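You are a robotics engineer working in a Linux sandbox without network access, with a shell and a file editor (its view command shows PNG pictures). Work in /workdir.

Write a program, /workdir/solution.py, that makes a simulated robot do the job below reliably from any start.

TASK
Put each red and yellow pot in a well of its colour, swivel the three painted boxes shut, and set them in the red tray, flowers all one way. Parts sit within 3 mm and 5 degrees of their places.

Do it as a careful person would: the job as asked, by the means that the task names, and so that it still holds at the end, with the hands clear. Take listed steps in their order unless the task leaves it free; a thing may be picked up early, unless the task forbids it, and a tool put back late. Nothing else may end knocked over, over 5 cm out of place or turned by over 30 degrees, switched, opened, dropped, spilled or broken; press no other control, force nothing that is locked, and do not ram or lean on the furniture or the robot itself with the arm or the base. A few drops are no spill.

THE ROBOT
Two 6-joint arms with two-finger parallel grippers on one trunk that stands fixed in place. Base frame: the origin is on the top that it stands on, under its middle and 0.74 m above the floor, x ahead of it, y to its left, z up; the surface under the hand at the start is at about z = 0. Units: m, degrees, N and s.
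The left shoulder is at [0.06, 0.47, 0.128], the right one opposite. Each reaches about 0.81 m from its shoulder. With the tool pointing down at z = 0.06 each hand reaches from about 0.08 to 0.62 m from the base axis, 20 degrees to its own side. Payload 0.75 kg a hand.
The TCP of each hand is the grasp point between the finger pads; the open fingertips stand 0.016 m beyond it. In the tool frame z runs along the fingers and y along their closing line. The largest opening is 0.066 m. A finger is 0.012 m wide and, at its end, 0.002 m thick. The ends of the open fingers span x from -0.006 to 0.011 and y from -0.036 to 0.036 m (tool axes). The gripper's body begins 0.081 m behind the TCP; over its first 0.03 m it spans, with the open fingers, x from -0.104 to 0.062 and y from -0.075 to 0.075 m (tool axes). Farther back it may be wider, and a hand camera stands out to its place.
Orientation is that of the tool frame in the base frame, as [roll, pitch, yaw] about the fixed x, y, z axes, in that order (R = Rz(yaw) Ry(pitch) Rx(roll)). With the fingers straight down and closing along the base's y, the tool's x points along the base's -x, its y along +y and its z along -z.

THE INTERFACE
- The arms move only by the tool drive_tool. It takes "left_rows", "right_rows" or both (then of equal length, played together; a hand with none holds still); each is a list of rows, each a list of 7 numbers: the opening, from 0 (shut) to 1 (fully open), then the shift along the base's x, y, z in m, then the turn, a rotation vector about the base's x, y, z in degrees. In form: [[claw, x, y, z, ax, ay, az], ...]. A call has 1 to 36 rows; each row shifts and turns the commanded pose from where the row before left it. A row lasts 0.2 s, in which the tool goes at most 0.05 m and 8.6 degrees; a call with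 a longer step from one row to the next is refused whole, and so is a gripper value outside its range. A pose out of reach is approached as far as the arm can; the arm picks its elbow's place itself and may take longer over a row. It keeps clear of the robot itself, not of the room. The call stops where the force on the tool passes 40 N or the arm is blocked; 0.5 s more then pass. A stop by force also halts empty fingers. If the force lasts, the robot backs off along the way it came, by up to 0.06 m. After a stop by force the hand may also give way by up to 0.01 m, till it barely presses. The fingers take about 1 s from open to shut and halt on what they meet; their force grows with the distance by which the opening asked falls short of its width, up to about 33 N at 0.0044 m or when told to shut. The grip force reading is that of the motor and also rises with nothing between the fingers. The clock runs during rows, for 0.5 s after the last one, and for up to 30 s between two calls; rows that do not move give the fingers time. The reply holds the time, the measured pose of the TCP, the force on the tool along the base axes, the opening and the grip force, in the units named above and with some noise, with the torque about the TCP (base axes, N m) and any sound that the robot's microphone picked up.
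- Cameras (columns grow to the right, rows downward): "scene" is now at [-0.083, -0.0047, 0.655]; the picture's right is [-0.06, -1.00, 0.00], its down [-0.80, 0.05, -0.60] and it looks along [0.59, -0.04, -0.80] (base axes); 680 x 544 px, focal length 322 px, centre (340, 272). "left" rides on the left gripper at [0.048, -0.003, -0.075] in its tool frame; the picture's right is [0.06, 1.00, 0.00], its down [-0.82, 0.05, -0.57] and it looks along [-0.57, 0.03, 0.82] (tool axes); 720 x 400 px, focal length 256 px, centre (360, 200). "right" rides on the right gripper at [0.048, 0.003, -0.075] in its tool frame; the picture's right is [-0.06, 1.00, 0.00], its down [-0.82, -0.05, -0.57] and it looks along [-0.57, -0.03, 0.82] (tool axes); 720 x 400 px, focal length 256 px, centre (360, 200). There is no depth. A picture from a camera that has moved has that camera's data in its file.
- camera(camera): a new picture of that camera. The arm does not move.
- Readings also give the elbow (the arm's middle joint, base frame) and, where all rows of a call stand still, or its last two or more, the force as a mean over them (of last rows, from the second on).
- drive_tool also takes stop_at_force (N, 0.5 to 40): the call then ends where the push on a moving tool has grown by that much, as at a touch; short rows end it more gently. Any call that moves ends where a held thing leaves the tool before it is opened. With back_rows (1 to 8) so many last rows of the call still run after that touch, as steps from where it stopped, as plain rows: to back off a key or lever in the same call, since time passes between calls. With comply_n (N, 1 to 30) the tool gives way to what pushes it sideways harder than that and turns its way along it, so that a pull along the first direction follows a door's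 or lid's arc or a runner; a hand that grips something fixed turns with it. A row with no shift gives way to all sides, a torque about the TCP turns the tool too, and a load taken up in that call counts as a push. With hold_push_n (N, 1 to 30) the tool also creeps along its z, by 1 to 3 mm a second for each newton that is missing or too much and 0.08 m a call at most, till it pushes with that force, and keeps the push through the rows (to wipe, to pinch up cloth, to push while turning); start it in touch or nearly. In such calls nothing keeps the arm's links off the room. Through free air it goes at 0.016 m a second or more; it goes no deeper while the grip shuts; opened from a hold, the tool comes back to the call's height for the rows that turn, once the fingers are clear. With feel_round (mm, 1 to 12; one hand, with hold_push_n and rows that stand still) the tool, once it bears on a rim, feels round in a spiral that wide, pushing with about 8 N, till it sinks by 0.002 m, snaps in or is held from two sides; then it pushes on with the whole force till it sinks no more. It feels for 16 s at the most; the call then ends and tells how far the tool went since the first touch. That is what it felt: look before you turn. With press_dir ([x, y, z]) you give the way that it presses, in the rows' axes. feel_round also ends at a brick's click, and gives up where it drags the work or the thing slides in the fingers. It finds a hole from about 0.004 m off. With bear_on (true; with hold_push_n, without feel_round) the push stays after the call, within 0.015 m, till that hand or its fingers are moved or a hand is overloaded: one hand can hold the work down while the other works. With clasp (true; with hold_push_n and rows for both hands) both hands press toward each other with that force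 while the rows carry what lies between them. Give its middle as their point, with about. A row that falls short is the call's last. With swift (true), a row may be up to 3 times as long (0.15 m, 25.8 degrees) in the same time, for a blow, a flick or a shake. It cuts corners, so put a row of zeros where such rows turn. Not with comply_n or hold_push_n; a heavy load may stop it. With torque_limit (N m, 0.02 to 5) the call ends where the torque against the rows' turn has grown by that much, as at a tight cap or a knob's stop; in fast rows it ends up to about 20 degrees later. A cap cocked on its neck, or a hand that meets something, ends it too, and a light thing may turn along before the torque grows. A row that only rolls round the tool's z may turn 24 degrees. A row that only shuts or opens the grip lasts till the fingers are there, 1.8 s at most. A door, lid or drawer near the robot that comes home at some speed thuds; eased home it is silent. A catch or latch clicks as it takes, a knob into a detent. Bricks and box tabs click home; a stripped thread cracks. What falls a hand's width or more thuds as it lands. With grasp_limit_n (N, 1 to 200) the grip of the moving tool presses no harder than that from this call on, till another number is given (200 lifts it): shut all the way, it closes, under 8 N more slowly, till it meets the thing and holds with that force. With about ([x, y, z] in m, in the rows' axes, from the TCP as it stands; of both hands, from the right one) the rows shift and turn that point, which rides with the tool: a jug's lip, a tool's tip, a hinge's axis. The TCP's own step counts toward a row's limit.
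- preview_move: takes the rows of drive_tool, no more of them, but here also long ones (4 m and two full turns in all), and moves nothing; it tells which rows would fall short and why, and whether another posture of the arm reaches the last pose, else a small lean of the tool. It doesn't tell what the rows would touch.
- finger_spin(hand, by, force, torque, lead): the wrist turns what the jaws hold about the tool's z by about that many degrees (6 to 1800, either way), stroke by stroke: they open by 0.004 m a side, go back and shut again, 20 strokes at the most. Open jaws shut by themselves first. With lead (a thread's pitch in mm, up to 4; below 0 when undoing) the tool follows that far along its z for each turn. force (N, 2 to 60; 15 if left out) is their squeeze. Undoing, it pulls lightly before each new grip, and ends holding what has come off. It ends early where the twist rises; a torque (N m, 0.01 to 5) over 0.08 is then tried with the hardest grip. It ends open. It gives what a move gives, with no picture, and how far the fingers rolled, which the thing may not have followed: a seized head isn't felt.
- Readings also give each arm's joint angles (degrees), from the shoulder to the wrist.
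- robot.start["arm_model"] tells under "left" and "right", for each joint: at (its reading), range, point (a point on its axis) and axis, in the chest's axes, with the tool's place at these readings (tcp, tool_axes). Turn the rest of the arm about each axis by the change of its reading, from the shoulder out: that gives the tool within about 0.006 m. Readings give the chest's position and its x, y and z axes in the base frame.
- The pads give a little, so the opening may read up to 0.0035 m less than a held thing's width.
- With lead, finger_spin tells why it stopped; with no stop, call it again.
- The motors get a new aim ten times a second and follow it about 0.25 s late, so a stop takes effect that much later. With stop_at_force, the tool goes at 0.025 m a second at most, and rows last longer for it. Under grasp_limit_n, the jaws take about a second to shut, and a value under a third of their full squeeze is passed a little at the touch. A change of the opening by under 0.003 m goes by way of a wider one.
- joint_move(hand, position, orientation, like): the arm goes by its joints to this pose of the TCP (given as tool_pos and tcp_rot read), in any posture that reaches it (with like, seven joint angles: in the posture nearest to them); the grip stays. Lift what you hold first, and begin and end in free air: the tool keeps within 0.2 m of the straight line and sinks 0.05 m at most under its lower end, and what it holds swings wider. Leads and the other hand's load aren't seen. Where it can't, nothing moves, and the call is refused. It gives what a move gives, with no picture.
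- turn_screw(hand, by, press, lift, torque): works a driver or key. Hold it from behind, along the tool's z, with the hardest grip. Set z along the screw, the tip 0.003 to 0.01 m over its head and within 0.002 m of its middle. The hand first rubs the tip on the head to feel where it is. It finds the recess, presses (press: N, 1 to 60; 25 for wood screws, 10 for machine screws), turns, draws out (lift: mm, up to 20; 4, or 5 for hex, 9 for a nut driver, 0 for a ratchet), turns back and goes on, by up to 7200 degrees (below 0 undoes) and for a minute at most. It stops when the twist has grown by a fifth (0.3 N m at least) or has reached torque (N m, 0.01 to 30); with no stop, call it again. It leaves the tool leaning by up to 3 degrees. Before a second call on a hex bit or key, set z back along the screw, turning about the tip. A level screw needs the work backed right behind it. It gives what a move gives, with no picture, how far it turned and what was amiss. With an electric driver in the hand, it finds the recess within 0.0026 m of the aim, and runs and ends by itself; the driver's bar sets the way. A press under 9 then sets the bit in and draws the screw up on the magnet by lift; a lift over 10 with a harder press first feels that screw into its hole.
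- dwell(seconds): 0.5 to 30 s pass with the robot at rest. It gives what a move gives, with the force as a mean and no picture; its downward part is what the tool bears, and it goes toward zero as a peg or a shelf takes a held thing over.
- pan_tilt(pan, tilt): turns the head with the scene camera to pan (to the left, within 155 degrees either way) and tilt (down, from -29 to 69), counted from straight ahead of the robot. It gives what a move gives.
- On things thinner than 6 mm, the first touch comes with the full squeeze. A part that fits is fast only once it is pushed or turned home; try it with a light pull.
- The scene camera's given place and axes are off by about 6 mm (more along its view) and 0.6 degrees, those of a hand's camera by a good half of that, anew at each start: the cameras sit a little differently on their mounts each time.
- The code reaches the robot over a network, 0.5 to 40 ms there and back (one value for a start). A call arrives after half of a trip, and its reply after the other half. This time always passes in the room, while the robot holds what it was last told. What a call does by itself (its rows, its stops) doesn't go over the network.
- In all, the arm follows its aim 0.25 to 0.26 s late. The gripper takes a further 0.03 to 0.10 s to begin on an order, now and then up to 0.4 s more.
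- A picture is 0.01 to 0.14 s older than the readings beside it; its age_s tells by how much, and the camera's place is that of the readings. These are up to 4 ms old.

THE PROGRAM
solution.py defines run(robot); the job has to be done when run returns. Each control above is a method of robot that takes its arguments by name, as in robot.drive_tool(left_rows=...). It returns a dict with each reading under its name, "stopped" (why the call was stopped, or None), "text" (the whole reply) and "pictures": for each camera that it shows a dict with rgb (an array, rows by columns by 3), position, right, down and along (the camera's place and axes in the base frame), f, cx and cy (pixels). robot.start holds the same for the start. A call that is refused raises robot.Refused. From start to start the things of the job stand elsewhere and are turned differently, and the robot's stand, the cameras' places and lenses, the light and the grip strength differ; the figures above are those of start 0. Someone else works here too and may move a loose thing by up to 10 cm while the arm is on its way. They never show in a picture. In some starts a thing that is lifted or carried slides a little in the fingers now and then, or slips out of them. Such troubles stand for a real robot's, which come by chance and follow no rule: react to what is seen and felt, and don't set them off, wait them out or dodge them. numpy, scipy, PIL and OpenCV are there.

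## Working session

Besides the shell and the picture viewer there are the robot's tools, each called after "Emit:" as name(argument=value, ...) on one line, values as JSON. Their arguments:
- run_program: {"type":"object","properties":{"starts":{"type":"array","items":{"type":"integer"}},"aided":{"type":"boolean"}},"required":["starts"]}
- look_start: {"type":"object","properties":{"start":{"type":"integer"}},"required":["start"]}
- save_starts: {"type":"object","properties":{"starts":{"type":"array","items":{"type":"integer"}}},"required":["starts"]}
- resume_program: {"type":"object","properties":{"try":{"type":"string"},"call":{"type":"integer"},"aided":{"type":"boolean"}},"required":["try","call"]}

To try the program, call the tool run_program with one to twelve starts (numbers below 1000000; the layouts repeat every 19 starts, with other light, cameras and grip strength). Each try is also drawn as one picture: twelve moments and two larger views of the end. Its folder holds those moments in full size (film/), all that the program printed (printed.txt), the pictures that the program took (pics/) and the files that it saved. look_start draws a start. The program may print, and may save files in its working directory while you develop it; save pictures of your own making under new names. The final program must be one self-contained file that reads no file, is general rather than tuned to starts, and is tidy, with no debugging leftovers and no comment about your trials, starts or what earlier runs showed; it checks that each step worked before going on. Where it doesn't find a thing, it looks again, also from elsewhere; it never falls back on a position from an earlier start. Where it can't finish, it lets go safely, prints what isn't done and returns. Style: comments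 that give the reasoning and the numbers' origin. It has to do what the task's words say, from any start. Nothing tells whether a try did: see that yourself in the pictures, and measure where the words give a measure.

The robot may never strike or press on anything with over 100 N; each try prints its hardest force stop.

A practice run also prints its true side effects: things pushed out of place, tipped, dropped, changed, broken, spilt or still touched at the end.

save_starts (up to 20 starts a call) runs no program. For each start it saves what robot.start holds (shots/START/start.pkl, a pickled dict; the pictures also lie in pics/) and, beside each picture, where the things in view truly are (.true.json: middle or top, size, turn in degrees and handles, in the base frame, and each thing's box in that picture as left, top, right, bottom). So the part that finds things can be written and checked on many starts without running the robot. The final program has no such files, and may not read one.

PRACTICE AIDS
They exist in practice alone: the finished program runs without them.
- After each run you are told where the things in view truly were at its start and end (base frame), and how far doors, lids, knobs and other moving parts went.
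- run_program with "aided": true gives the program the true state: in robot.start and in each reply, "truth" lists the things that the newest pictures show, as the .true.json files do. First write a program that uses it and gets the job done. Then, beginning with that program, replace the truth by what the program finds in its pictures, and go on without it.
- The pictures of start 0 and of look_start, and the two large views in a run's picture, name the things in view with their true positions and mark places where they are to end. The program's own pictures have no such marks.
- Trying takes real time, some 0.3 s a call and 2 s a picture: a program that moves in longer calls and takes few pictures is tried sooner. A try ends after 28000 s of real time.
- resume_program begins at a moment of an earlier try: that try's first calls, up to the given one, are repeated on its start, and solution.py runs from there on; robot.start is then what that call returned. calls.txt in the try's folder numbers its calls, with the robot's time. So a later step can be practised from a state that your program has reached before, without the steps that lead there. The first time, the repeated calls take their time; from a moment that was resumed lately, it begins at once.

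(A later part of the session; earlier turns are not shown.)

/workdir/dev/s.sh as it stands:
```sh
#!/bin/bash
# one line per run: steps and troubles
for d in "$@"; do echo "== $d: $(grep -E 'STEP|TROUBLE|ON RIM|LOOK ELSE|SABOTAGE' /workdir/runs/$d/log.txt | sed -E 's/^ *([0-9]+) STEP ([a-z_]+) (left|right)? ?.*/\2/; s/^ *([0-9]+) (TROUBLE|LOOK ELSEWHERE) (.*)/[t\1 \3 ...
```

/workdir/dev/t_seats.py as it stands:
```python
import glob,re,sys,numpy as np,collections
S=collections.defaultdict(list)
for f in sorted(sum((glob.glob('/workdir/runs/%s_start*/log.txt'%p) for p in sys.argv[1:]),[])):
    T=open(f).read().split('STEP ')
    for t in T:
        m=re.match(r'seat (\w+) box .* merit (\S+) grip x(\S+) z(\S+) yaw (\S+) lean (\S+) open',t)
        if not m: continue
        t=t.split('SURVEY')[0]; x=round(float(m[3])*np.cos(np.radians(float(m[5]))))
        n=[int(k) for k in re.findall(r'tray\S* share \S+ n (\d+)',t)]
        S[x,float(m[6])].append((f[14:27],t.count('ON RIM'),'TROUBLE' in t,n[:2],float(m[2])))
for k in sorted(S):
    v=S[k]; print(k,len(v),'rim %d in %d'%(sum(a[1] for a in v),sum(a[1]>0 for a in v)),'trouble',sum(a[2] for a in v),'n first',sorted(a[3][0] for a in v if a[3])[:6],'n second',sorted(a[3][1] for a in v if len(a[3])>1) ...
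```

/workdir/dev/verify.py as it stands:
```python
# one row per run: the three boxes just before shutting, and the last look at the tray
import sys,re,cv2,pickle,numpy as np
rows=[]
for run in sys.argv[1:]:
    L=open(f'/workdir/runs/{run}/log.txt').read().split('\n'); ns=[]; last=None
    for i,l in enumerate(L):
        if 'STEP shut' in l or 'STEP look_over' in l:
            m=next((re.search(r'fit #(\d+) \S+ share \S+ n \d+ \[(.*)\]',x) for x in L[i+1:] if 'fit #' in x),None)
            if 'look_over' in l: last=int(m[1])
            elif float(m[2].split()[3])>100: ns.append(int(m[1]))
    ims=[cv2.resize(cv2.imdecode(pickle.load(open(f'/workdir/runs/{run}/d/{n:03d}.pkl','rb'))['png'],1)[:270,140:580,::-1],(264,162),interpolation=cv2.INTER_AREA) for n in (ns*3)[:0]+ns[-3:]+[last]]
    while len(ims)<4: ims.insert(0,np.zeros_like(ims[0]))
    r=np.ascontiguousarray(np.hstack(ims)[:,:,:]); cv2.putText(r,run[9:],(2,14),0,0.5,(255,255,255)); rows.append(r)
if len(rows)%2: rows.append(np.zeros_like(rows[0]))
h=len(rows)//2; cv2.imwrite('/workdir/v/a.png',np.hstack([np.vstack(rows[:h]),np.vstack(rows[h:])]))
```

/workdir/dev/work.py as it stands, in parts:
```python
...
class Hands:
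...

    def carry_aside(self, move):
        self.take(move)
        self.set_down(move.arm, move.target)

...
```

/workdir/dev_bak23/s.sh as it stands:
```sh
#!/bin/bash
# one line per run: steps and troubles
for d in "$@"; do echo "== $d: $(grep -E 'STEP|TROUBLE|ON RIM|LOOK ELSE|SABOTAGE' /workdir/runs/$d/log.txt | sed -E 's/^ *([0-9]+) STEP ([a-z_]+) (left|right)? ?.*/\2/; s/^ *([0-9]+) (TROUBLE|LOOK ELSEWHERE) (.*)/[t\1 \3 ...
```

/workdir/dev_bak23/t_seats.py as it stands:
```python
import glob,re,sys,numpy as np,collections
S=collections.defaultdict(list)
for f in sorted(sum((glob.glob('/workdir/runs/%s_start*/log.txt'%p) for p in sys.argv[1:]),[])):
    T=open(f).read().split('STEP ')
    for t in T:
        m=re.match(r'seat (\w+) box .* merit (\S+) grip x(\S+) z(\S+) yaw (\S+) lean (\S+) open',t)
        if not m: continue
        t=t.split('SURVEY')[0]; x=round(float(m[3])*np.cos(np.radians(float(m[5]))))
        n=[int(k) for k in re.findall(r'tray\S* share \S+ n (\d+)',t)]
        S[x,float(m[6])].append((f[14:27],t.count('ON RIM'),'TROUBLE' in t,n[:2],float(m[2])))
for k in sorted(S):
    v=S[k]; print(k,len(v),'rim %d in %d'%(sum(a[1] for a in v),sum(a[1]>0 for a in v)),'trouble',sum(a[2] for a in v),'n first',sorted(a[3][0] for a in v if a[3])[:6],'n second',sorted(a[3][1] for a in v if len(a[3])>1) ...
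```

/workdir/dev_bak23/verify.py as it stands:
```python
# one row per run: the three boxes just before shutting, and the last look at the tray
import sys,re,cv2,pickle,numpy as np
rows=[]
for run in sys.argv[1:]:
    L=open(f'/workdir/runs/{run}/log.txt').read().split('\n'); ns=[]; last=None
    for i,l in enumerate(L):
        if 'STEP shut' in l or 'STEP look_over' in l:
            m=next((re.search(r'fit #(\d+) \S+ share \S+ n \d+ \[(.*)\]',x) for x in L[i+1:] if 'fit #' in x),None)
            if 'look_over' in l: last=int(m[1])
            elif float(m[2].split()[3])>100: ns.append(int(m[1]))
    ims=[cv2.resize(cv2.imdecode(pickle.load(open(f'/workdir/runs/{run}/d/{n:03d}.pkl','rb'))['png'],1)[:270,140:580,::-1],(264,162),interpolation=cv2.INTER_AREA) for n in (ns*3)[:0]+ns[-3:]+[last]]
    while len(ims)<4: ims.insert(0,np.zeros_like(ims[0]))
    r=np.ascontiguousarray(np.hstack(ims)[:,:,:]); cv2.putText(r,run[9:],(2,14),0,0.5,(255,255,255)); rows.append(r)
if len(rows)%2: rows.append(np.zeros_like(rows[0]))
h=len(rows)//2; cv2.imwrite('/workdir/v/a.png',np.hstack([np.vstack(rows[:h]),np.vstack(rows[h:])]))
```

Emit:
run_program(starts=[1026,1027,1029,1032,1034,1035,1037,1038,1039,1040,1041,1042])

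```text
start 1026: the program ran to its end; ended at 533 s after 286 calls; force stops 0; side effects: none; picture: runs/024_start1026/film.png
truly, at the start (base frame, m): red gift tray middle [0.321, -0.085, 0.008], turned -119.0 degrees; painted pine box middle [0.268, 0.161, 0.013], turned -129.0 degrees; yellow pot middle [0.116, 0.043, 0.009], turned 46.0 degrees; red pot middle [0.509, -0.279, 0.009], turned -60.0 degrees; painted pine box middle [0.476, 0.279, 0.013], turned -54.0 degrees; yellow pot middle [0.136, -0.166, 0.009], turned 91.0 degrees; red pot middle [0.478, -0.083, 0.009], turned 12.0 degrees; painted pine box middle [0.424, -0.309, 0.013], turned -97.0 degrees; yellow pot middle [0.199, -0.25, 0.009], turned 160.0 degrees; red pot middle [0.342, -0.298, 0.009], turned -63.0 degrees; painted swivel lid middle [0.326, 0.228, 0.03], turned to 130.0 degrees (shut 0.0, open 135.0); painted swivel lid middle [0.436, -0.222, 0.03], turned to 130.0 degrees (shut 0.0, open 135.0); painted swivel lid middle [0.426, 0.352, 0.03], turned to 130.0 degrees (shut 0.0, open 135.0); gift set leaflet middle [0.621, -0.007, 0.133], turned -89.0 degrees; brass top nut middle [0.298, -0.43, 0.023], turned -90.0 degrees; green bead middle [0.293, -0.505, 0.028], turned -90.0 degrees
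truly, at the end (base frame, m): red gift tray middle [0.32, -0.085, 0.008], turned -119.0 degrees; painted pine box middle [0.353, -0.027, 0.017], turned 151.0 degrees; painted pine box middle [0.287, -0.145, 0.017], turned 151.0 degrees; painted pine box middle [0.32, -0.084, 0.017], turned 151.0 degrees; green bead middle [0.293, -0.505, 0.028], turned -90.0 degrees; brass top nut middle [0.298, -0.43, 0.023], turned -90.0 degrees; red bead middle [0.293, -0.585, 0.02], turned -90.0 degrees; short lamp arm middle [0.388, -0.515, 0.012], turned -88.0 degrees; long lamp arm middle [0.463, -0.525, 0.012], turned -88.0 degrees; marble lamp base middle [0.338, -0.75, 0.084], turned -90.0 degrees; painted swivel lid middle [0.287, -0.145, 0.034], turned to 0.0 degrees (shut 0.0, open 135.0)
truly, parts that move: painted swivel lid turns from 0 (shut) to 135 (open) degrees: 130 at the start, 130 to 130 on the way, 130 at the end; painted swivel lid turns from 0 (shut) to 135 (open) degrees: 130 at the start, 130 to 130 on the way, 130 at the end; painted swivel lid turns from 0 (shut) to 135 (open) degrees: 130 at the start, 130 to 130 on the way, 130 at the end; painted swivel lid turns from 0 (shut) to 135 (open) degrees: 130 at the start, -0 to 130.7 on the way, 0 at the end; painted swivel lid turns from 0 (shut) to 135 (open) degrees: 130 at the start, 130 to 130 on the way, 130 at the end; painted swivel lid turns from 0 (shut) to 135 (open) degrees: 129.5 at the start, 129.5 to 129.5 on the way, 129.5 at the end; painted swivel lid turns from 0 (shut) to 135 (open) degrees: 130.7 at the start, 130.7 to 130.7 on the way, 130.7 at the end; painted swivel lid turns from 0 (shut) to 135 (open) degrees: 4 at the start, 4 to 4 on the way, 4 at the end
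Done.

start 1027: the program ran to its end; ended at 532 s after 299 calls; force stops 0; side effects: none; picture: runs/024_start1027/film.png
truly, at the start (base frame, m): red gift tray middle [0.35, 0.225, 0.008], turned -91.0 degrees; painted pine box middle [0.084, 0.176, 0.013], turned -71.0 degrees; yellow pot middle [0.11, -0.266, 0.009], turned 53.0 degrees; red pot middle [0.372, -0.001, 0.009], turned 60.0 degrees; painted pine box middle [0.208, 0.329, 0.013], turned -118.0 degrees; yellow pot middle [0.2, 0.123, 0.009], turned -24.0 degrees; red pot middle [0.148, -0.008, 0.009], turned -137.0 degrees; painted pine box middle [0.377, -0.23, 0.013], turned 155.0 degrees; yellow pot middle [0.177, -0.113, 0.009], turned 99.0 degrees; red pot middle [0.275, -0.158, 0.009], turned -102.0 degrees; painted swivel lid middle [0.252, 0.406, 0.03], turned to 130.0 degrees (shut 0.0, open 135.0); gift set leaflet middle [0.559, 0.141, 0.133], turned -91.0 degrees; painted swivel lid middle [0.456, -0.269, 0.03], turned to 130.0 degrees (shut 0.0, open 135.0); brass top nut middle [0.248, -0.33, 0.023], turned -90.0 degrees; painted swivel lid middle [0.058, 0.26, 0.03], turned to 130.0 degrees (shut 0.0, open 135.0); green bead middle [0.243, -0.405, 0.028], turned -90.0 degrees
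truly, at the end (base frame, m): red gift tray middle [0.35, 0.225, 0.008], turned -91.0 degrees; painted pine box middle [0.35, 0.226, 0.017], turned -1.0 degrees; painted pine box middle [0.352, 0.293, 0.017], turned -1.0 degrees; painted pine box middle [0.349, 0.157, 0.017], turned -1.0 degrees; green bead middle [0.243, -0.405, 0.028], turned -90.0 degrees; red bead middle [0.243, -0.485, 0.02], turned -90.0 degrees; short lamp arm middle [0.338, -0.415, 0.012], turned -88.0 degrees; brass top nut middle [0.248, -0.33, 0.023], turned -90.0 degrees; long lamp arm middle [0.413, -0.425, 0.012], turned -88.0 degrees; painted swivel lid middle [0.352, 0.293, 0.034], turned to 0.0 degrees (shut 0.0, open 135.0); marble lamp base middle [0.288, -0.65, 0.084], turned -90.0 degrees; painted swivel lid middle [0.35, 0.226, 0.034], turned to 0.0 degrees (shut 0.0, open 135.0); painted swivel lid middle [0.349, 0.157, 0.034], turned to 0.0 degrees (shut 0.0, open 135.0); lamp tree leaflet middle [0.585, -0.65, 0.133], turned -90.0 degrees
truly, parts that move: painted swivel lid turns from 0 (shut) to 135 (open) degrees: 130 at the start, 130 to 130 on the way, 130 at the end; painted swivel lid turns from 0 (shut) to 135 (open) degrees: 130 at the start, 130 to 130 on the way, 130 at the end; painted swivel lid turns from 0 (shut) to 135 (open) degrees: 130 at the start, 130 to 130 on the way, 130 at the end; painted swivel lid turns from 0 (shut) to 135 (open) degrees: 130 at the start, 130 to 130.9 on the way, 130.9 at the end; painted swivel lid turns from 0 (shut) to 135 (open) degrees: 130 at the start, 130 to 130 on the way, 130 at the end; painted swivel lid turns from 0 (shut) to 135 (open) degrees: 130.1 at the start, 130.1 to 130.1 on the way, 130.1 at the end;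 painted swivel lid turns from 0 (shut) to 135 (open) degrees: 130 at the start, 130 to 130 on the way, 130 at the end; painted swivel lid turns from 0 (shut) to 135 (open) degrees: 130.9 at the start, 130.9 to 130.9 on the way, 130.9 at the end
Setback: the yellow pot is not where it was
Done.

start 1029: the program ran to its end; ended at 589 s after 308 calls; force stops 0; side effects: none; picture: runs/024_start1029/film.png
truly, at the start (base frame, m): red gift tray middle [0.322, 0.072, 0.008], turned -79.0 degrees; painted pine box middle [0.142, 0.178, 0.013], turned 20.0 degrees; yellow pot middle [0.491, 0.111, 0.009], turned -1.0 degrees; red pot middle [0.381, -0.271, 0.009], turned -11.0 degrees; painted pine box middle [0.338, 0.307, 0.013], turned 89.0 degrees; yellow pot middle [0.469, 0.039, 0.009], turned -31.0 degrees; red pot middle [0.472, -0.056, 0.009], turned -58.0 degrees; painted pine box middle [0.124, -0.148, 0.013], turned 55.0 degrees; yellow pot middle [0.142, 0.05, 0.009], turned -96.0 degrees; red pot middle [0.217, -0.153, 0.009], turned -128.0 degrees; painted swivel lid middle [0.334, 0.218, 0.03], turned to 130.0 degrees (shut 0.0, open 135.0); gift set leaflet middle [0.633, 0.063, 0.133], turned -91.0 degrees; painted swivel lid middle [0.058, 0.15, 0.03], turned to 130.0 degrees (shut 0.0, open 135.0); painted swivel lid middle [0.072, -0.219, 0.03], turned to 130.0 degrees (shut 0.0, open 135.0); brass top nut middle [0.298, -0.38, 0.023], turned -90.0 degrees; green bead middle [0.293, -0.455, 0.028], turned -90.0 degrees
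truly, at the end (base frame, m): red gift tray middle [0.322, 0.072, 0.008], turned -79.0 degrees; painted pine box middle [0.31, 0.138, 0.017], turned 11.0 degrees; painted pine box middle [0.323, 0.071, 0.017], turned 11.0 degrees; painted pine box middle [0.335, 0.004, 0.017], turned 11.0 degrees; green bead middle [0.293, -0.455, 0.028], turned -90.0 degrees; red bead middle [0.293, -0.535, 0.02], turned -90.0 degrees; brass top nut middle [0.298, -0.38, 0.023], turned -90.0 degrees; short lamp arm middle [0.388, -0.465, 0.012], turned -88.0 degrees; long lamp arm middle [0.463, -0.475, 0.012], turned -88.0 degrees; marble lamp base middle [0.338, -0.7, 0.084], turned -90.0 degrees; painted swivel lid middle [0.31, 0.138, 0.034], turned to 0.0 degrees (shut 0.0, open 135.0)
truly, parts that move: painted swivel lid turns from 0 (shut) to 135 (open) degrees: 130 at the start, 130 to 130 on the way, 130 at the end; painted swivel lid turns from 0 (shut) to 135 (open) degrees: 130 at the start, 130 to 130 on the way, 130 at the end; painted swivel lid turns from 0 (shut) to 135 (open) degrees: 130 at the start, 130 to 130 on the way, 130 at the end; painted swivel lid turns from 0 (shut) to 135 (open) degrees: 130.2 at the start, 0 to 130.2 on the way, 0 at the end; painted swivel lid turns from 0 (shut) to 135 (open) degrees: 130.2 at the start, 130.2 to 130.2 on the way, 130.2 at the end; painted swivel lid turns from 0 (shut) to 135 (open) degrees: 130.2 at the start, 130.2 to 130.2 on the way, 130.2 at the end; painted swivel lid turns from 0 (shut) to 135 (open) degrees: 130 at the start, 130 to 130 on the way, 130 at the end; painted swivel lid turns from 0 (shut) to 135 (open) degrees: -0 at the start, -0 to -0 on the way, -0 at the end
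Setback: the box is not where it was
Setback: a box is not seen to lie shut and flat in its pocket
Done.

start 1032: the program ran to its end; ended at 603 s after 337 calls; force stops 0; side effects: none; picture: runs/024_start1032/film.png
truly, at the start (base frame, m): red gift tray middle [0.327, 0.006, 0.008], turned -89.0 degrees; painted pine box middle [0.131, 0.297, 0.013], turned 92.0 degrees; yellow pot middle [0.431, -0.054, 0.009], turned -70.0 degrees; red pot middle [0.141, -0.128, 0.009], turned 153.0 degrees; painted pine box middle [0.296, 0.204, 0.013], turned -122.0 degrees; yellow pot middle [0.536, -0.241, 0.009], turned -6.0 degrees; red pot middle [0.089, -0.199, 0.009], turned -83.0 degrees; painted pine box middle [0.147, -0.02, 0.013], turned -123.0 degrees; yellow pot middle [0.394, -0.155, 0.009], turned -148.0 degrees; red pot middle [0.283, -0.158, 0.009], turned 9.0 degrees; painted swivel lid middle [0.344, 0.278, 0.03], turned to 130.0 degrees (shut 0.0, open 135.0); painted swivel lid middle [0.198, 0.052, 0.03], turned to 130.0 degrees (shut 0.0, open 135.0); painted swivel lid middle [0.131, 0.208, 0.03], turned to 130.0 degrees (shut 0.0, open 135.0); brass top nut middle [0.248, -0.43, 0.023], turned -90.0 degrees; gift set leaflet middle [0.585, 0.02, 0.133], turned -90.0 degrees; short lamp arm middle [0.338, -0.515, 0.012], turned -88.0 degrees
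truly, at the end (base frame, m): red gift tray middle [0.326, 0.006, 0.008], turned -89.0 degrees; painted pine box middle [0.328, 0.004, 0.017], turned -179.0 degrees; painted pine box middle [0.325, 0.073, 0.017], turned -178.0 degrees; painted pine box middle [0.328, -0.061, 0.017], turned -179.0 degrees; green bead middle [0.243, -0.505, 0.028], turned -90.0 degrees; brass top nut middle [0.248, -0.43, 0.023], turned -90.0 degrees; red bead middle [0.243, -0.585, 0.02], turned -90.0 degrees; short lamp arm middle [0.338, -0.515, 0.012], turned -88.0 degrees; long lamp arm middle [0.413, -0.525, 0.012], turned -88.0 degrees; marble lamp base middle [0.288, -0.75, 0.084], turned -90.0 degrees
truly, parts that move: painted swivel lid turns from 0 (shut) to 135 (open) degrees: 130 at the start, 130 to 130 on the way, 130 at the end; painted swivel lid turns from 0 (shut) to 135 (open) degrees: 130 at the start, 130 to 130 on the way, 130 at the end; painted swivel lid turns from 0 (shut) to 135 (open) degrees: 130 at the start, 130 to 130 on the way, 130 at the end; painted swivel lid turns from 0 (shut) to 135 (open) degrees: 130 at the start, -0 to 130 on the way, -0 at the end; painted swivel lid turns from 0 (shut) to 135 (open) degrees: 130 at the start, 130 to 130 on the way, 130 at the end; painted swivel lid turns from 0 (shut) to 135 (open) degrees: 129.9 at the start, 129.9 to 129.9 on the way, 129.9 at the end; painted swivel lid turns from 0 (shut) to 135 (open) degrees: 2.9 at the start, 2.9 to 2.9 on the way, 2.9 at the end; painted swivel lid turns from 0 (shut) to 135 (open) degrees: -0 at the start, -0 to -0 on the way, -0 at the end
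Setback: the left arm cannot reach a pose
Done.

start 1034: the program ran to its end; ended at 566 s after 329 calls; force stops 0; side effects: none; picture: runs/024_start1034/film.png
truly, at the start (base frame, m): red gift tray middle [0.384, 0.144, 0.008], turned -72.0 degrees; painted pine box middle [0.207, 0.298, 0.013], turned -175.0 degrees; yellow pot middle [0.09, -0.082, 0.009], turned -177.0 degrees; red pot middle [0.252, 0.121, 0.009], turned -95.0 degrees; painted pine box middle [0.344, 0.434, 0.013], turned -29.0 degrees; yellow pot middle [0.15, 0.09, 0.009], turned 16.0 degrees; red pot middle [0.189, -0.079, 0.009], turned 153.0 degrees; painted pine box middle [0.288, -0.094, 0.013], turned -24.0 degrees; yellow pot middle [0.364, -0.236, 0.009], turned -65.0 degrees; red pot middle [0.226, -0.277, 0.009], turned -176.0 degrees; painted swivel lid middle [0.295, 0.304, 0.03], turned to 130.0 degrees (shut 0.0, open 135.0); painted swivel lid middle [0.209, -0.055, 0.03], turned to 130.0 degrees (shut 0.0, open 135.0); gift set leaflet middle [0.635, 0.12, 0.133], turned -90.0 degrees; painted swivel lid middle [0.268, 0.479, 0.03], turned to 130.0 degrees (shut 0.0, open 135.0); brass top nut middle [0.298, -0.33, 0.023], turned -90.0 degrees; green bead middle [0.293, -0.405, 0.028], turned -90.0 degrees
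truly, at the end (base frame, m): red gift tray middle [0.383, 0.143, 0.008], turned -72.0 degrees; painted pine box middle [0.384, 0.142, 0.017], turned -162.0 degrees; painted pine box middle [0.362, 0.207, 0.017], turned -162.0 degrees; painted pine box middle [0.405, 0.078, 0.017], turned -161.0 degrees; green bead middle [0.293, -0.405, 0.028], turned -90.0 degrees; red bead middle [0.293, -0.485, 0.02], turned -90.0 degrees; brass top nut middle [0.298, -0.33, 0.023], turned -90.0 degrees; short lamp arm middle [0.388, -0.415, 0.012], turned -88.0 degrees; marble lamp base middle [0.338, -0.65, 0.084], turned -90.0 degrees; long lamp arm middle [0.463, -0.425, 0.012], turned -88.0 degrees; painted swivel lid middle [0.362, 0.207, 0.034], turned to 0.0 degrees (shut 0.0, open 135.0); painted swivel lid middle [0.384, 0.142, 0.034], turned to 0.0 degrees (shut 0.0, open 135.0); lamp tree leaflet middle [0.635, -0.65, 0.133], turned -90.0 degrees
truly, parts that move: painted swivel lid turns from 0 (shut) to 135 (open) degrees: 130 at the start, 130 to 130 on the way, 130 at the end; painted swivel lid turns from 0 (shut) to 135 (open) degrees: 130 at the start, 130 to 130 on the way, 130 at the end; painted swivel lid turns from 0 (shut) to 135 (open) degrees: 130 at the start, 130 to 130 on the way, 130 at the end; painted swivel lid turns from 0 (shut) to 135 (open) degrees: 130 at the start, 130 to 130 on the way, 130 at the end; painted swivel lid turns from 0 (shut) to 135 (open) degrees: 130 at the start, 130 to 130 on the way, 130 at the end; painted swivel lid turns from 0 (shut) to 135 (open) degrees: 130 at the start, 130 to 130 on the way, 130 at the end; painted swivel lid turns from 0 (shut) to 135 (open) degrees: 130 at the start, 130 to 130.1 on the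 way, 130.1 at the end; painted swivel lid turns from 0 (shut) to 135 (open) degrees: 130.1 at the start, 130.1 to 130.1 on the way, 130.1 at the end
Done.

start 1035: the program ran to its end; ended at 570 s after 299 calls; force stops 0; side effects: none; picture: runs/024_start1035/film.png
truly, at the start (base frame, m): red gift tray middle [0.342, 0.094, 0.008], turned -74.0 degrees; painted pine box middle [0.323, 0.367, 0.013], turned 14.0 degrees; yellow pot middle [0.205, 0.097, 0.009], turned 23.0 degrees; red pot middle [0.275, -0.158, 0.009], turned -78.0 degrees; painted pine box middle [0.136, 0.226, 0.013], turned 148.0 degrees; yellow pot middle [0.233, -0.078, 0.009], turned -17.0 degrees; red pot middle [0.363, -0.125, 0.009], turned 148.0 degrees; painted pine box middle [0.489, -0.042, 0.013], turned 75.0 degrees; yellow pot middle [0.443, -0.142, 0.009], turned 129.0 degrees; red pot middle [0.061, -0.133, 0.009], turned -160.0 degrees; painted swivel lid middle [0.463, -0.126, 0.03], turned to 130.0 degrees (shut 0.0, open 135.0); painted swivel lid middle [0.209, 0.177, 0.03], turned to 130.0 degrees (shut 0.0, open 135.0); brass top nut middle [0.298, -0.28, 0.023], turned -90.0 degrees; painted swivel lid middle [0.237, 0.348, 0.03], turned to 130.0 degrees (shut 0.0, open 135.0); green bead middle [0.293, -0.355, 0.028], turned -90.0 degrees; short lamp arm middle [0.388, -0.365, 0.012], turned -88.0 degrees
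truly, at the end (base frame, m): red gift tray middle [0.342, 0.094, 0.008], turned -74.0 degrees; painted pine box middle [0.342, 0.093, 0.017], turned 16.0 degrees; painted pine box middle [0.324, 0.158, 0.017], turned 16.0 degrees; painted pine box middle [0.362, 0.03, 0.017], turned 16.0 degrees; red bead middle [0.293, -0.435, 0.02], turned -90.0 degrees; green bead middle [0.293, -0.355, 0.028], turned -90.0 degrees; marble lamp base middle [0.338, -0.6, 0.084], turned -90.0 degrees; short lamp arm middle [0.388, -0.365, 0.012], turned -88.0 degrees; brass top nut middle [0.298, -0.28, 0.023], turned -90.0 degrees; long lamp arm middle [0.463, -0.375, 0.012], turned -88.0 degrees; painted swivel lid middle [0.324, 0.158, 0.034], turned to 0.0 degrees (shut 0.0, open 135.0); lamp tree leaflet middle [0.635, -0.6, 0.133], turned -90.0 degrees; painted swivel lid middle [0.342, 0.093, 0.034], turned to 0.0 degrees (shut 0.0, open 135.0)
truly, parts that move: painted swivel lid turns from 0 (shut) to 135 (open) degrees: 130 at the start, 130 to 130 on the way, 130 at the end; painted swivel lid turns from 0 (shut) to 135 (open) degrees: 130 at the start, 130 to 130 on the way, 130 at the end; painted swivel lid turns from 0 (shut) to 135 (open) degrees: 130 at the start, 130 to 130 on the way, 130 at the end; painted swivel lid turns from 0 (shut) to 135 (open) degrees: 130 at the start, -0 to 130 on the way, 0 at the end; painted swivel lid turns from 0 (shut) to 135 (open) degrees: 130 at the start, 130 to 130 on the way, 130 at the end; painted swivel lid turns from 0 (shut) to 135 (open) degrees: 130 at the start, 130 to 130 on the way, 130 at the end; painted swivel lid turns from 0 (shut) to 135 (open) degrees: 130 at the start, 130 to 130 on the way, 130 at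 the end; painted swivel lid turns from 0 (shut) to 135 (open) degrees: 129.9 at the start, 129.9 to 129.9 on the way, 129.9 at the end
Done.

start 1037: the program ran to its end; ended at 507 s after 295 calls; force stops 0; side effects: none; picture: runs/024_start1037/film.png
truly, at the start (base frame, m): red gift tray middle [0.361, 0.064, 0.008], turned 148.0 degrees; painted pine box middle [0.172, 0.227, 0.013], turned -76.0 degrees; yellow pot middle [0.225, -0.359, 0.009], turned 55.0 degrees; red pot middle [0.107, 0.028, 0.009], turned 24.0 degrees; painted pine box middle [0.461, 0.342, 0.013], turned 136.0 degrees; yellow pot middle [0.142, 0.084, 0.009], turned 0.0 degrees; red pot middle [0.253, -0.213, 0.009], turned -49.0 degrees; painted pine box middle [0.435, -0.278, 0.013], turned 82.0 degrees; yellow pot middle [0.356, -0.099, 0.009], turned 158.0 degrees; red pot middle [0.449, -0.149, 0.009], turned 1.0 degrees; painted swivel lid middle [0.523, 0.279, 0.03], turned to 130.0 degrees (shut 0.0, open 135.0); painted swivel lid middle [0.419, -0.365, 0.03], turned to 130.0 degrees (shut 0.0, open 135.0); painted swivel lid middle [0.153, 0.313, 0.03], turned to 130.0 degrees (shut 0.0, open 135.0); gift set leaflet middle [0.619, -0.007, 0.133], turned -89.0 degrees; brass top nut middle [0.298, -0.43, 0.023], turned -90.0 degrees; green bead middle [0.293, -0.505, 0.028], turned -90.0 degrees
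truly, at the end (base frame, m): red gift tray middle [0.361, 0.064, 0.008], turned 148.0 degrees; painted pine box middle [0.304, 0.1, 0.017], turned 58.0 degrees; painted pine box middle [0.36, 0.065, 0.017], turned 58.0 degrees; painted pine box middle [0.419, 0.029, 0.017], turned 58.0 degrees; green bead middle [0.293, -0.505, 0.028], turned -90.0 degrees; brass top nut middle [0.298, -0.43, 0.023], turned -90.0 degrees; red bead middle [0.293, -0.585, 0.02], turned -90.0 degrees; short lamp arm middle [0.388, -0.515, 0.012], turned -88.0 degrees; long lamp arm middle [0.463, -0.525, 0.012], turned -88.0 degrees; marble lamp base middle [0.338, -0.75, 0.084], turned -90.0 degrees; painted swivel lid middle [0.304, 0.1, 0.034], turned to 0.0 degrees (shut 0.0, open 135.0)
truly, parts that move: painted swivel lid turns from 0 (shut) to 135 (open) degrees: 130 at the start, 130 to 130 on the way, 130 at the end; painted swivel lid turns from 0 (shut) to 135 (open) degrees: 130 at the start, 130 to 130 on the way, 130 at the end; painted swivel lid turns from 0 (shut) to 135 (open) degrees: 130 at the start, 130 to 130 on the way, 130 at the end; painted swivel lid turns from 0 (shut) to 135 (open) degrees: 130 at the start, -0 to 130 on the way, 0 at the end; painted swivel lid turns from 0 (shut) to 135 (open) degrees: 130 at the start, 130 to 130 on the way, 130 at the end; painted swivel lid turns from 0 (shut) to 135 (open) degrees: -0 at the start, -0 to -0 on the way, -0 at the end; painted swivel lid turns from 0 (shut) to 135 (open) degrees: -0 at the start, -0 to -0 on the way, 0 at the end; painted swivel lid turns from 0 (shut) to 135 (open) degrees: 130 at the start, 130 to 130 on the way, 130 at the end
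Done.

start 1038: the program ran to its end; ended at 662 s after 343 calls; force stops 0; side effects: none; picture: runs/024_start1038/film.png
truly, at the start (base frame, m): red gift tray middle [0.329, 0.022, 0.008], turned -85.0 degrees; painted pine box middle [0.153, 0.19, 0.013], turned 11.0 degrees; yellow pot middle [0.454, -0.135, 0.009], turned 40.0 degrees; red pot middle [0.159, 0.1, 0.009], turned 129.0 degrees; painted pine box middle [0.378, 0.265, 0.013], turned 139.0 degrees; yellow pot middle [0.451, -0.043, 0.009], turned 152.0 degrees; red pot middle [0.189, -0.125, 0.009], turned -168.0 degrees; painted pine box middle [0.618, -0.229, 0.013], turned 139.0 degrees; yellow pot middle [0.446, -0.292, 0.009], turned 18.0 degrees; red pot middle [0.169, -0.338, 0.009], turned -34.0 degrees; painted swivel lid middle [0.443, 0.206, 0.03], turned to 130.0 degrees (shut 0.0, open 135.0); brass top nut middle [0.298, -0.38, 0.023], turned -90.0 degrees; gift set leaflet middle [0.615, 0.143, 0.133], turned -95.0 degrees; painted swivel lid middle [0.066, 0.176, 0.03], turned to 130.0 degrees (shut 0.0, open 135.0); green bead middle [0.293, -0.455, 0.028], turned -90.0 degrees; short lamp arm middle [0.388, -0.465, 0.012], turned -88.0 degrees
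truly, at the end (base frame, m): red gift tray middle [0.328, 0.037, 0.008], turned -85.0 degrees; painted pine box middle [0.323, 0.104, 0.017], turned -175.0 degrees; painted pine box middle [0.328, 0.036, 0.017], turned -175.0 degrees; painted pine box middle [0.334, -0.03, 0.017], turned -175.0 degrees; green bead middle [0.293, -0.455, 0.028], turned -90.0 degrees; red bead middle [0.293, -0.535, 0.02], turned -90.0 degrees; brass top nut middle [0.298, -0.38, 0.023], turned -90.0 degrees; short lamp arm middle [0.388, -0.465, 0.012], turned -88.0 degrees; long lamp arm middle [0.463, -0.475, 0.012], turned -88.0 degrees; marble lamp base middle [0.338, -0.7, 0.084], turned -90.0 degrees; painted swivel lid middle [0.323, 0.104, 0.034], turned to 0.0 degrees (shut 0.0, open 135.0)
truly, parts that move: painted swivel lid turns from 0 (shut) to 135 (open) degrees: 130 at the start, 130 to 130 on the way, 130 at the end; painted swivel lid turns from 0 (shut) to 135 (open) degrees: 130 at the start, 130 to 130 on the way, 130 at the end; painted swivel lid turns from 0 (shut) to 135 (open) degrees: 130 at the start, -0 to 130.2 on the way, 0 at the end; painted swivel lid turns from 0 (shut) to 135 (open) degrees: 130 at the start, 130 to 130 on the way, 130 at the end; painted swivel lid turns from 0 (shut) to 135 (open) degrees: -0 at the start, -0 to -0 on the way, -0 at the end; painted swivel lid turns from 0 (shut) to 135 (open) degrees: -0 at the start, -0 to -0 on the way, 0 at the end; painted swivel lid turns from 0 (shut) to 135 (open) degrees: 130.2 at the start, 130.2 to 130.2 on the way, 130.2 at the end; painted swivel lid turns from 0 (shut) to 135 (open) degrees: 0.2 at the start, 0.2 to 0.2 on the way, 0.2 at the end
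Setback: the tray is not where it was
Done.

start 1039: the program ran to its end; ended at 590 s after 332 calls; force stops 0; side effects: none; picture: runs/024_start1039/film.png
truly, at the start (base frame, m): red gift tray middle [0.367, 0.008, 0.008], turned -134.0 degrees; painted pine box middle [0.351, 0.274, 0.013], turned -165.0 degrees; yellow pot middle [0.199, -0.073, 0.009], turned 82.0 degrees; red pot middle [0.198, 0.033, 0.009], turned -113.0 degrees; painted pine box middle [0.172, 0.246, 0.013], turned -52.0 degrees; yellow pot middle [0.242, -0.243, 0.009], turned 36.0 degrees; red pot middle [0.217, -0.172, 0.009], turned 27.0 degrees; painted pine box middle [0.432, -0.226, 0.013], turned 56.0 degrees; yellow pot middle [0.317, -0.317, 0.009], turned 0.0 degrees; red pot middle [0.097, -0.258, 0.009], turned -59.0 degrees; short lamp arm middle [0.388, -0.515, 0.012], turned -88.0 degrees; green bead middle [0.293, -0.505, 0.028], turned -90.0 degrees; brass top nut middle [0.298, -0.43, 0.023], turned -90.0 degrees; long lamp arm middle [0.463, -0.525, 0.012], turned -88.0 degrees; red bead middle [0.293, -0.585, 0.02], turned -90.0 degrees; painted swivel lid middle [0.38, -0.297, 0.03], turned to 130.0 degrees (shut 0.0, open 135.0)
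truly, at the end (base frame, m): red gift tray middle [0.368, 0.007, 0.008], turned -134.0 degrees; painted pine box middle [0.416, 0.056, 0.017], turned -44.0 degrees; painted pine box middle [0.369, 0.007, 0.017], turned -44.0 degrees; painted pine box middle [0.321, -0.041, 0.017], turned -44.0 degrees; green bead middle [0.293, -0.505, 0.028], turned -90.0 degrees; brass top nut middle [0.298, -0.43, 0.023], turned -90.0 degrees; red bead middle [0.293, -0.585, 0.02], turned -90.0 degrees; short lamp arm middle [0.388, -0.515, 0.012], turned -88.0 degrees; long lamp arm middle [0.463, -0.525, 0.012], turned -88.0 degrees; marble lamp base middle [0.338, -0.75, 0.084], turned -90.0 degrees
truly, parts that move: painted swivel lid turns from 0 (shut) to 135 (open) degrees: 130 at the start, -0 to 130 on the way, -0 at the end; painted swivel lid turns from 0 (shut) to 135 (open) degrees: 130 at the start, 130 to 130 on the way, 130 at the end; painted swivel lid turns from 0 (shut) to 135 (open) degrees: 130 at the start, 130 to 130 on the way, 130 at the end; painted swivel lid turns from 0 (shut) to 135 (open) degrees: 130 at the start, 130 to 130 on the way, 130 at the end; painted swivel lid turns from 0 (shut) to 135 (open) degrees: 129.9 at the start, 129.9 to 129.9 on the way, 129.9 at the end; painted swivel lid turns from 0 (shut) to 135 (open) degrees: 130 at the start, 130 to 130 on the way, 130 at the end; painted swivel lid turns from 0 (shut) to 135 (open) degrees: 130 at the start, 130 to 130 on the way, 130 at the end; painted swivel lid turns from 0 (shut) to 135 (open) degrees: -0 at the start, -0 to -0 on the way, -0 at the end
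Setback: the yellow pot is not where it was
Setback: a box is not seen to lie shut and flat in its pocket
Done.

start 1040: the program ran to its end; ended at 469 s after 255 calls; force stops 0; side effects: none; picture: runs/024_start1040/film.png
truly, at the start (base frame, m): red gift tray middle [0.354, 0.074, 0.008], turned -178.0 degrees; painted pine box middle [0.313, 0.4, 0.013], turned -145.0 degrees; yellow pot middle [0.349, -0.242, 0.009], turned -94.0 degrees; red pot middle [0.473, -0.196, 0.009], turned -129.0 degrees; painted pine box middle [0.289, 0.284, 0.013], turned 161.0 degrees; yellow pot middle [0.185, 0.181, 0.009], turned 143.0 degrees; red pot middle [0.149, -0.03, 0.009], turned -31.0 degrees; painted pine box middle [0.174, -0.139, 0.013], turned 71.0 degrees; yellow pot middle [0.176, 0.064, 0.009], turned 42.0 degrees; red pot middle [0.184, -0.273, 0.009], turned -57.0 degrees; painted swivel lid middle [0.372, 0.252, 0.03], turned to 130.0 degrees (shut 0.0, open 135.0); gift set leaflet middle [0.628, 0.071, 0.133], turned -90.0 degrees; painted swivel lid middle [0.143, -0.222, 0.03], turned to 130.0 degrees (shut 0.0, open 135.0); painted swivel lid middle [0.387, 0.448, 0.03], turned to 130.0 degrees (shut 0.0, open 135.0); brass top nut middle [0.298, -0.38, 0.023], turned -90.0 degrees; green bead middle [0.293, -0.455, 0.028], turned -90.0 degrees
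truly, at the end (base frame, m): red gift tray middle [0.354, 0.074, 0.008], turned -177.0 degrees; painted pine box middle [0.422, 0.077, 0.017], turned 92.0 degrees; painted pine box middle [0.353, 0.075, 0.017], turned 93.0 degrees; painted pine box middle [0.286, 0.072, 0.017], turned 93.0 degrees; green bead middle [0.293, -0.455, 0.028], turned -90.0 degrees; red bead middle [0.293, -0.535, 0.02], turned -90.0 degrees; brass top nut middle [0.298, -0.38, 0.023], turned -90.0 degrees; short lamp arm middle [0.388, -0.465, 0.012], turned -88.0 degrees; long lamp arm middle [0.463, -0.475, 0.012], turned -88.0 degrees; marble lamp base middle [0.338, -0.7, 0.084], turned -90.0 degrees
truly, parts that move: painted swivel lid turns from 0 (shut) to 135 (open) degrees: 130 at the start, 130 to 130 on the way, 130 at the end; painted swivel lid turns from 0 (shut) to 135 (open) degrees: 130 at the start, 130 to 130 on the way, 130 at the end; painted swivel lid turns from 0 (shut) to 135 (open) degrees: 130 at the start, 130 to 130 on the way, 130 at the end; painted swivel lid turns from 0 (shut) to 135 (open) degrees: 130 at the start, -0 to 130 on the way, -0 at the end; painted swivel lid turns from 0 (shut) to 135 (open) degrees: 130 at the start, 130 to 130 on the way, 130 at the end; painted swivel lid turns from 0 (shut) to 135 (open) degrees: 130 at the start, 130 to 130 on the way, 130 at the end; painted swivel lid turns from 0 (shut) to 135 (open) degrees: -0 at the start, -0 to -0 on the way, -0 at the end; painted swivel lid turns from 0 (shut) to 135 (open) degrees: -0 at the start, -0 to -0 on the way, 0 at the end
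Done.

start 1041: the program ran to its end; ended at 494 s after 269 calls; force stops 0; side effects: none; picture: runs/024_start1041/film.png
truly, at the start (base frame, m): red gift tray middle [0.329, 0.08, 0.008], turned 176.0 degrees; painted pine box middle [0.102, 0.276, 0.013], turned -18.0 degrees; yellow pot middle [0.08, 0.161, 0.009], turned -154.0 degrees; red pot middle [0.322, 0.199, 0.009], turned 99.0 degrees; painted pine box middle [0.259, 0.318, 0.013], turned -109.0 degrees; yellow pot middle [0.29, -0.086, 0.009], turned 101.0 degrees; red pot middle [0.204, -0.09, 0.009], turned -54.0 degrees; painted pine box middle [0.332, -0.177, 0.013], turned 98.0 degrees; yellow pot middle [0.244, -0.186, 0.009], turned -124.0 degrees; red pot middle [0.072, -0.063, 0.009], turned -149.0 degrees; long lamp arm middle [0.413, -0.425, 0.012], turned -88.0 degrees; short lamp arm middle [0.338, -0.415, 0.012], turned -88.0 degrees; red bead middle [0.243, -0.485, 0.02], turned -90.0 degrees; gift set leaflet middle [0.559, 0.187, 0.133], turned -91.0 degrees; green bead middle [0.243, -0.405, 0.028], turned -90.0 degrees; painted swivel lid middle [0.29, 0.401, 0.03], turned to 130.0 degrees (shut 0.0, open 135.0)
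truly, at the end (base frame, m): red gift tray middle [0.329, 0.081, 0.008], turned 176.0 degrees; painted pine box middle [0.328, 0.081, 0.017], turned -94.0 degrees; painted pine box middle [0.397, 0.076, 0.017], turned -94.0 degrees; painted pine box middle [0.26, 0.086, 0.017], turned -94.0 degrees; green bead middle [0.243, -0.405, 0.028], turned -90.0 degrees; red bead middle [0.243, -0.485, 0.02], turned -90.0 degrees; short lamp arm middle [0.338, -0.415, 0.012], turned -88.0 degrees; brass top nut middle [0.248, -0.33, 0.023], turned -90.0 degrees; long lamp arm middle [0.413, -0.425, 0.012], turned -88.0 degrees; marble lamp base middle [0.288, -0.65, 0.084], turned -90.0 degrees; lamp tree leaflet middle [0.585, -0.65, 0.133], turned -90.0 degrees; gift set leaflet middle [0.559, 0.187, 0.133], turned -91.0 degrees
truly, parts that move: painted swivel lid turns from 0 (shut) to 135 (open) degrees: 130 at the start, -0 to 130 on the way, -0 at the end; painted swivel lid turns from 0 (shut) to 135 (open) degrees: 130 at the start, 130 to 130 on the way, 130 at the end; painted swivel lid turns from 0 (shut) to 135 (open) degrees: 130 at the start, 130 to 130 on the way, 130 at the end; painted swivel lid turns from 0 (shut) to 135 (open) degrees: 130 at the start, 130 to 130 on the way, 130 at the end; painted swivel lid turns from 0 (shut) to 135 (open) degrees: 130 at the start, 130 to 130 on the way, 130 at the end; painted swivel lid turns from 0 (shut) to 135 (open) degrees: 130 at the start, 130 to 130 on the way, 130 at the end; painted swivel lid turns from 0 (shut) to 135 (open) degrees: 12.3 at the start, 12.3 to 12.3 on the way, 12.3 at the end; painted swivel lid turns from 0 (shut) to 135 (open) degrees: -0 at the start, -0 to -0 on the way, -0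 at the end
Done.

start 1042: the program ran to its end; ended at 501 s after 290 calls; force stops 0; side effects: none; picture: runs/024_start1042/film.png
truly, at the start (base frame, m): red gift tray middle [0.346, 0.064, 0.008], turned -92.0 degrees; painted pine box middle [0.258, 0.306, 0.013], turned -13.0 degrees; yellow pot middle [0.468, -0.111, 0.009], turned 109.0 degrees; red pot middle [0.24, 0.031, 0.009], turned -93.0 degrees; painted pine box middle [0.434, 0.29, 0.013], turned -161.0 degrees; yellow pot middle [0.141, 0.084, 0.009], turned -47.0 degrees; red pot middle [0.265, -0.286, 0.009], turned 155.0 degrees; painted pine box middle [0.374, -0.155, 0.013], turned 116.0 degrees; yellow pot middle [0.215, -0.032, 0.009], turned 15.0 degrees; red pot middle [0.277, -0.104, 0.009], turned -169.0 degrees; painted swivel lid middle [0.411, -0.236, 0.03], turned to 130.0 degrees (shut 0.0, open 135.0); gift set leaflet middle [0.622, 0.026, 0.133], turned -87.0 degrees; painted swivel lid middle [0.173, 0.328, 0.03], turned to 130.0 degrees (shut 0.0, open 135.0); painted swivel lid middle [0.518, 0.317, 0.03], turned to 130.0 degrees (shut 0.0, open 135.0); brass top nut middle [0.298, -0.43, 0.023], turned -90.0 degrees; green bead middle [0.293, -0.505, 0.028], turned -90.0 degrees
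truly, at the end (base frame, m): red gift tray middle [0.345, 0.064, 0.008], turned -91.0 degrees; painted pine box middle [0.346, 0.132, 0.017], turned 179.0 degrees; painted pine box middle [0.346, 0.063, 0.017], turned 179.0 degrees; painted pine box middle [0.344, -0.003, 0.017], turned 179.0 degrees; green bead middle [0.293, -0.505, 0.028], turned -90.0 degrees; brass top nut middle [0.298, -0.43, 0.023], turned -90.0 degrees; red bead middle [0.293, -0.585, 0.02], turned -90.0 degrees; short lamp arm middle [0.388, -0.515, 0.012], turned -88.0 degrees; long lamp arm middle [0.463, -0.525, 0.012], turned -88.0 degrees; marble lamp base middle [0.338, -0.75, 0.084], turned -90.0 degrees; painted swivel lid middle [0.346, 0.132, 0.034], turned to 0.0 degrees (shut 0.0, open 135.0)
truly, parts that move: painted swivel lid turns from 0 (shut) to 135 (open) degrees: 130 at the start, 130 to 130 on the way, 130 at the end; painted swivel lid turns from 0 (shut) to 135 (open) degrees: 130 at the start, 130 to 130 on the way, 130 at the end; painted swivel lid turns from 0 (shut) to 135 (open) degrees: 130 at the start, 130 to 130 on the way, 130 at the end; painted swivel lid turns from 0 (shut) to 135 (open) degrees: 130 at the start, 0 to 130 on the way, 0 at the end; painted swivel lid turns from 0 (shut) to 135 (open) degrees: 130 at the start, 130 to 130 on the way, 130 at the end; painted swivel lid turns from 0 (shut) to 135 (open) degrees: 130.1 at the start, 130.1 to 130.1 on the way, 130.1 at the end; painted swivel lid turns from 0 (shut) to 135 (open) degrees: -0 at the start, -0 to -0 on the way, 0 at the end; painted swivel lid turns from 0 (shut) to 135 (open) degrees: 130 at the start, 130 to 130 on the way, 130 at the end
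Setback: the yellow pot is not where it was
Done.
```

```bash
cd /workdir/runs; ../dev/s.sh 024* | sed 's/calibrate calibrate//; s/look_over/lo/g; s/carry_aside/aside/g'; python3 ../dev/verify.py 024*; python3 ../dev/t_seats.py 024; for s in 1029 1032 1038 1039; do echo == $s; grep -B5 "TROUBLE" 024_start$s/log.txt | cut -c1-170; done
```

```text
== 024_start1026:  fill fill fill fill fill aside fill shut shut shut seat lo seat lo aside seat lo 
== 024_start1027:  fill [t43 the yellow pot is not where it was ] fill fill fill fill fill fill shut shut aside shut seat lo seat lo aside seat lo 
== 024_start1029: calibrate [t15 the box is not where it was ]  fill hunt fill hunt fill hunt fill fill fill shut shut shut seat lo seat lo seat RIM491 lo [t513 a box is not seen to lie shut and flat in its pocket ] aside seat lo 
== 024_start1032:  fill fill fill fill [t167 the left arm cannot reach a pose ] look_into fill fill aside fill shut shut aside shut seat lo seat RIM526 RIM534 lo seat lo 
== 024_start1034:  hunt aside fill fill fill fill fill fill shut shut shut seat RIM389 RIM398 lo seat RIM445 lo aside seat RIM533 RIM541 lo 
== 024_start1035:  hunt hunt hunt hunt aside fill fill fill fill fill fill shut shut shut seat lo seat RIM487 lo seat RIM541 lo 
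== 024_start1037:  fill fill fill fill fill aside fill shut shut aside shut seat lo seat RIM438 lo seat lo 
== 024_start1038:  fill fill fill fill aside fill fill shut shut shut seat RIM430 lo seat lo seat RIM536 RIM546 RIM556 RIM565 RIM574 [t577 the tray is not where it was ] lo seat lo 
== 024_start1039:  fill fill fill fill [t134 the yellow pot is not where it was ] fill fill aside fill shut shut aside shut seat lo seat lo seat RIM499 lo [t520 a box is not seen to lie shut and flat in its pocket ] aside seat lo 
== 024_start1040:  fill fill fill fill fill aside fill shut shut shut seat lo seat lo seat lo 
== 024_start1041:  fill fill fill fill fill fill shut shut aside shut seat lo seat lo seat lo 
== 024_start1042:  fill fill fill fill [t138 the yellow pot is not where it was ] fill fill fill shut aside shut aside shut seat lo seat RIM432 lo seat lo 
(-14, 0.0) 33 rim 18 in 11 trouble 1 n first [91, 91, 92, 105, 123, 126] n second [12, 24, 26, 28, 37, 45] merit [0.85, 0.96, 0.96, 0.98]
(-14, 10.0) 4 rim 0 in 0 trouble 0 n first [89, 174, 255, 259] n second [56, 66, 74, 173] merit [0.77, 0.84, 0.87, 1.87]
(-14, 20.0) 2 rim 1 in 1 trouble 0 n first [87, 122] n second [26, 37] merit [0.83, 0.85]
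== 1029
    9 SURVEY #1 cpu 3 b(155,177,20,l130|0.95 0.69) b(136,-150,55,l130|0.98 0.63) b(355,305,88,l130|0.87 0.59) r(229,-156|0.98 0.82) r(392,-275|0.93 0.92) r(487,-62|0.88 0
    9 STEP calibrate left
    9 travel left [355.  304.8  75. ] yaw -75 room 0.016 z [248.8 228.4 202.6 170.4 136.7 107.4  84.8]
   15   drive 13 [0.7 2.4 0.1] [ 0.5  0.1 -0.1 -0.1 -0.1  0.4] sag [-0.3  0.3  0.4  0.1 -0.8 -0.3]
   15   fit #2 box share 0.12 n 34 [354.2 248.8  75.4 110.8   7.8  -0.4  10.7   1.6   1.1   0.4]
   15 TROUBLE the box is not where it was 
--
  513 seat check [-0.6 -2.3 -2.4 -0.7] [ 0.7 -0.5 -1.5] share 0.99 lid -0.3
  513   fit #94 box share 0.99 n 77 [324.2 136.7  11.    0.1  -1.    1.1   0.1   1.6   1.5   0.7]
  513 seat check [-0.7 -0.7  0.2  0.2] [ 0.7 -0.6 -0.3] share 0.99 lid 0.1
  513   fit #94 box share 1.00 n 74 [339.2  -2.2  11.    0.1  -6.3  -2.8   5.5   2.    1.2   0.7]
  513 seat check [11.4  0.9 -0.5  9.9] [-1.8  0.5  5.4] share 1.00 lid 0.1
  513 TROUBLE a box is not seen to lie shut and flat in its pocket 
== 1032
  154 travel left [134.9 326.3  63.6] yaw 92 room 0.016 z [18.  18.  18.  18.  18.  18.  18.  18.9 52.9 52.9 52.9 52.9 52.9 38.9 17.9 45.9 52.9 52.9 52.9 52.9 52.9 52.9 4
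  167   drive 48 [-0.4 -2.2  0.2] [-0.1  0.1  0.2 -0.2  0.2  0.5] sag [-0.   0.8  0.3  0.1 -1.5  0. ]
  167   fit #32 hold red pot share 0.93 n 56 [-0.2  0.3  0.   0.4 -1.  -0.   0. ]
  167   fit #32 box share 0.99 n 131 [133.2 295.6  94.1 129.1   2.    0.7   0.2   0.3   0.1   0.2]
  167 offset [-2.2 -5.1 -0.5] 1.0
  167 TROUBLE the left arm cannot reach a pose 
== 1038
  574   fit #98 hold box share 0.87 n 46 [-0.1  0.1  0.6 -0.1 -7.6 -0.1 -0.3]
  576   drive 3 [-0.9  1.5 -2.3] [ 0.1 -0.3 -0.1 -0.1 -0.2  0.1] sag [ 0.1  1.5  0.1  0.2 -0.7 -0.2]
  577   drive 1 [-1.4  0.1  0.1] [-0.1 -0.  -0.1 -0.2 -0.1 -0.2] sag [ 0.1  1.5  0.1  0.2 -0.7 -0.2]
  577   fit #99 hold box share 0.88 n 43 [-0.5  0.  -0.6  0.1 -4.1  0.  -0.3]
  577   fit #99 tray share 0.13 n 14 [333.4  42.7   4.1   0.   -0.1   0.    0.    0.8   1.    0.9]
  577 TROUBLE the tray is not where it was 
== 1039
  132   drive 25 [-1.5  3.6  1.6] [-0.1  0.6 -0.7  0.1 -0.3 -0.1] sag [ 0.1  0.5  1.  -0.2 -1.6  0.2]
  132   fit #29 yellow pot share 0.96 n 67 [190.5 -77.6  -0.1   0.   -0.7   0.    0.1   0.6   0.4   0. ]
  132 offset [-1.6 -1.1  0.7] -0.0
  134   drive 4 [0.8 0.3 1.9] [ 0.1  0.4 -0.4  0.1  0.3 -0. ] sag [ 0.   1.   0.4 -0.1 -1.9  0.1]
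  134   fit #30 yellow pot share 0.00 n 0 [191.7 -77.1  -0.1   0.    0.    0.    0.    8.    8.    0. ]
  134 TROUBLE the yellow pot is not where it was 
--
  520 seat check [0.5 1.2 0.8 0.2] [0.7 0.3 0.7] share 1.00 lid -0.1
  520   fit #99 box share 0.92 n 60 [307.8 -42.8 -44.4   0.7  -0.3   1.    2.2   1.    2.    0.7]
  520 seat check [ 3.5  0.1 -0.6  2.9] [-1.8  0.5  1.5] share 0.92 lid 0.7
  520   fit #99 box share 0.99 n 75 [401.   60.2 -44.5   0.   -1.3   5.6   4.    1.4   1.3   0.7]
  520 seat check [11.7  0.6  1.6 12.7] [-0.4 -0.1  6.6] share 0.99 lid 0.0
  520 TROUBLE a box is not seen to lie shut and flat in its pocket 
```

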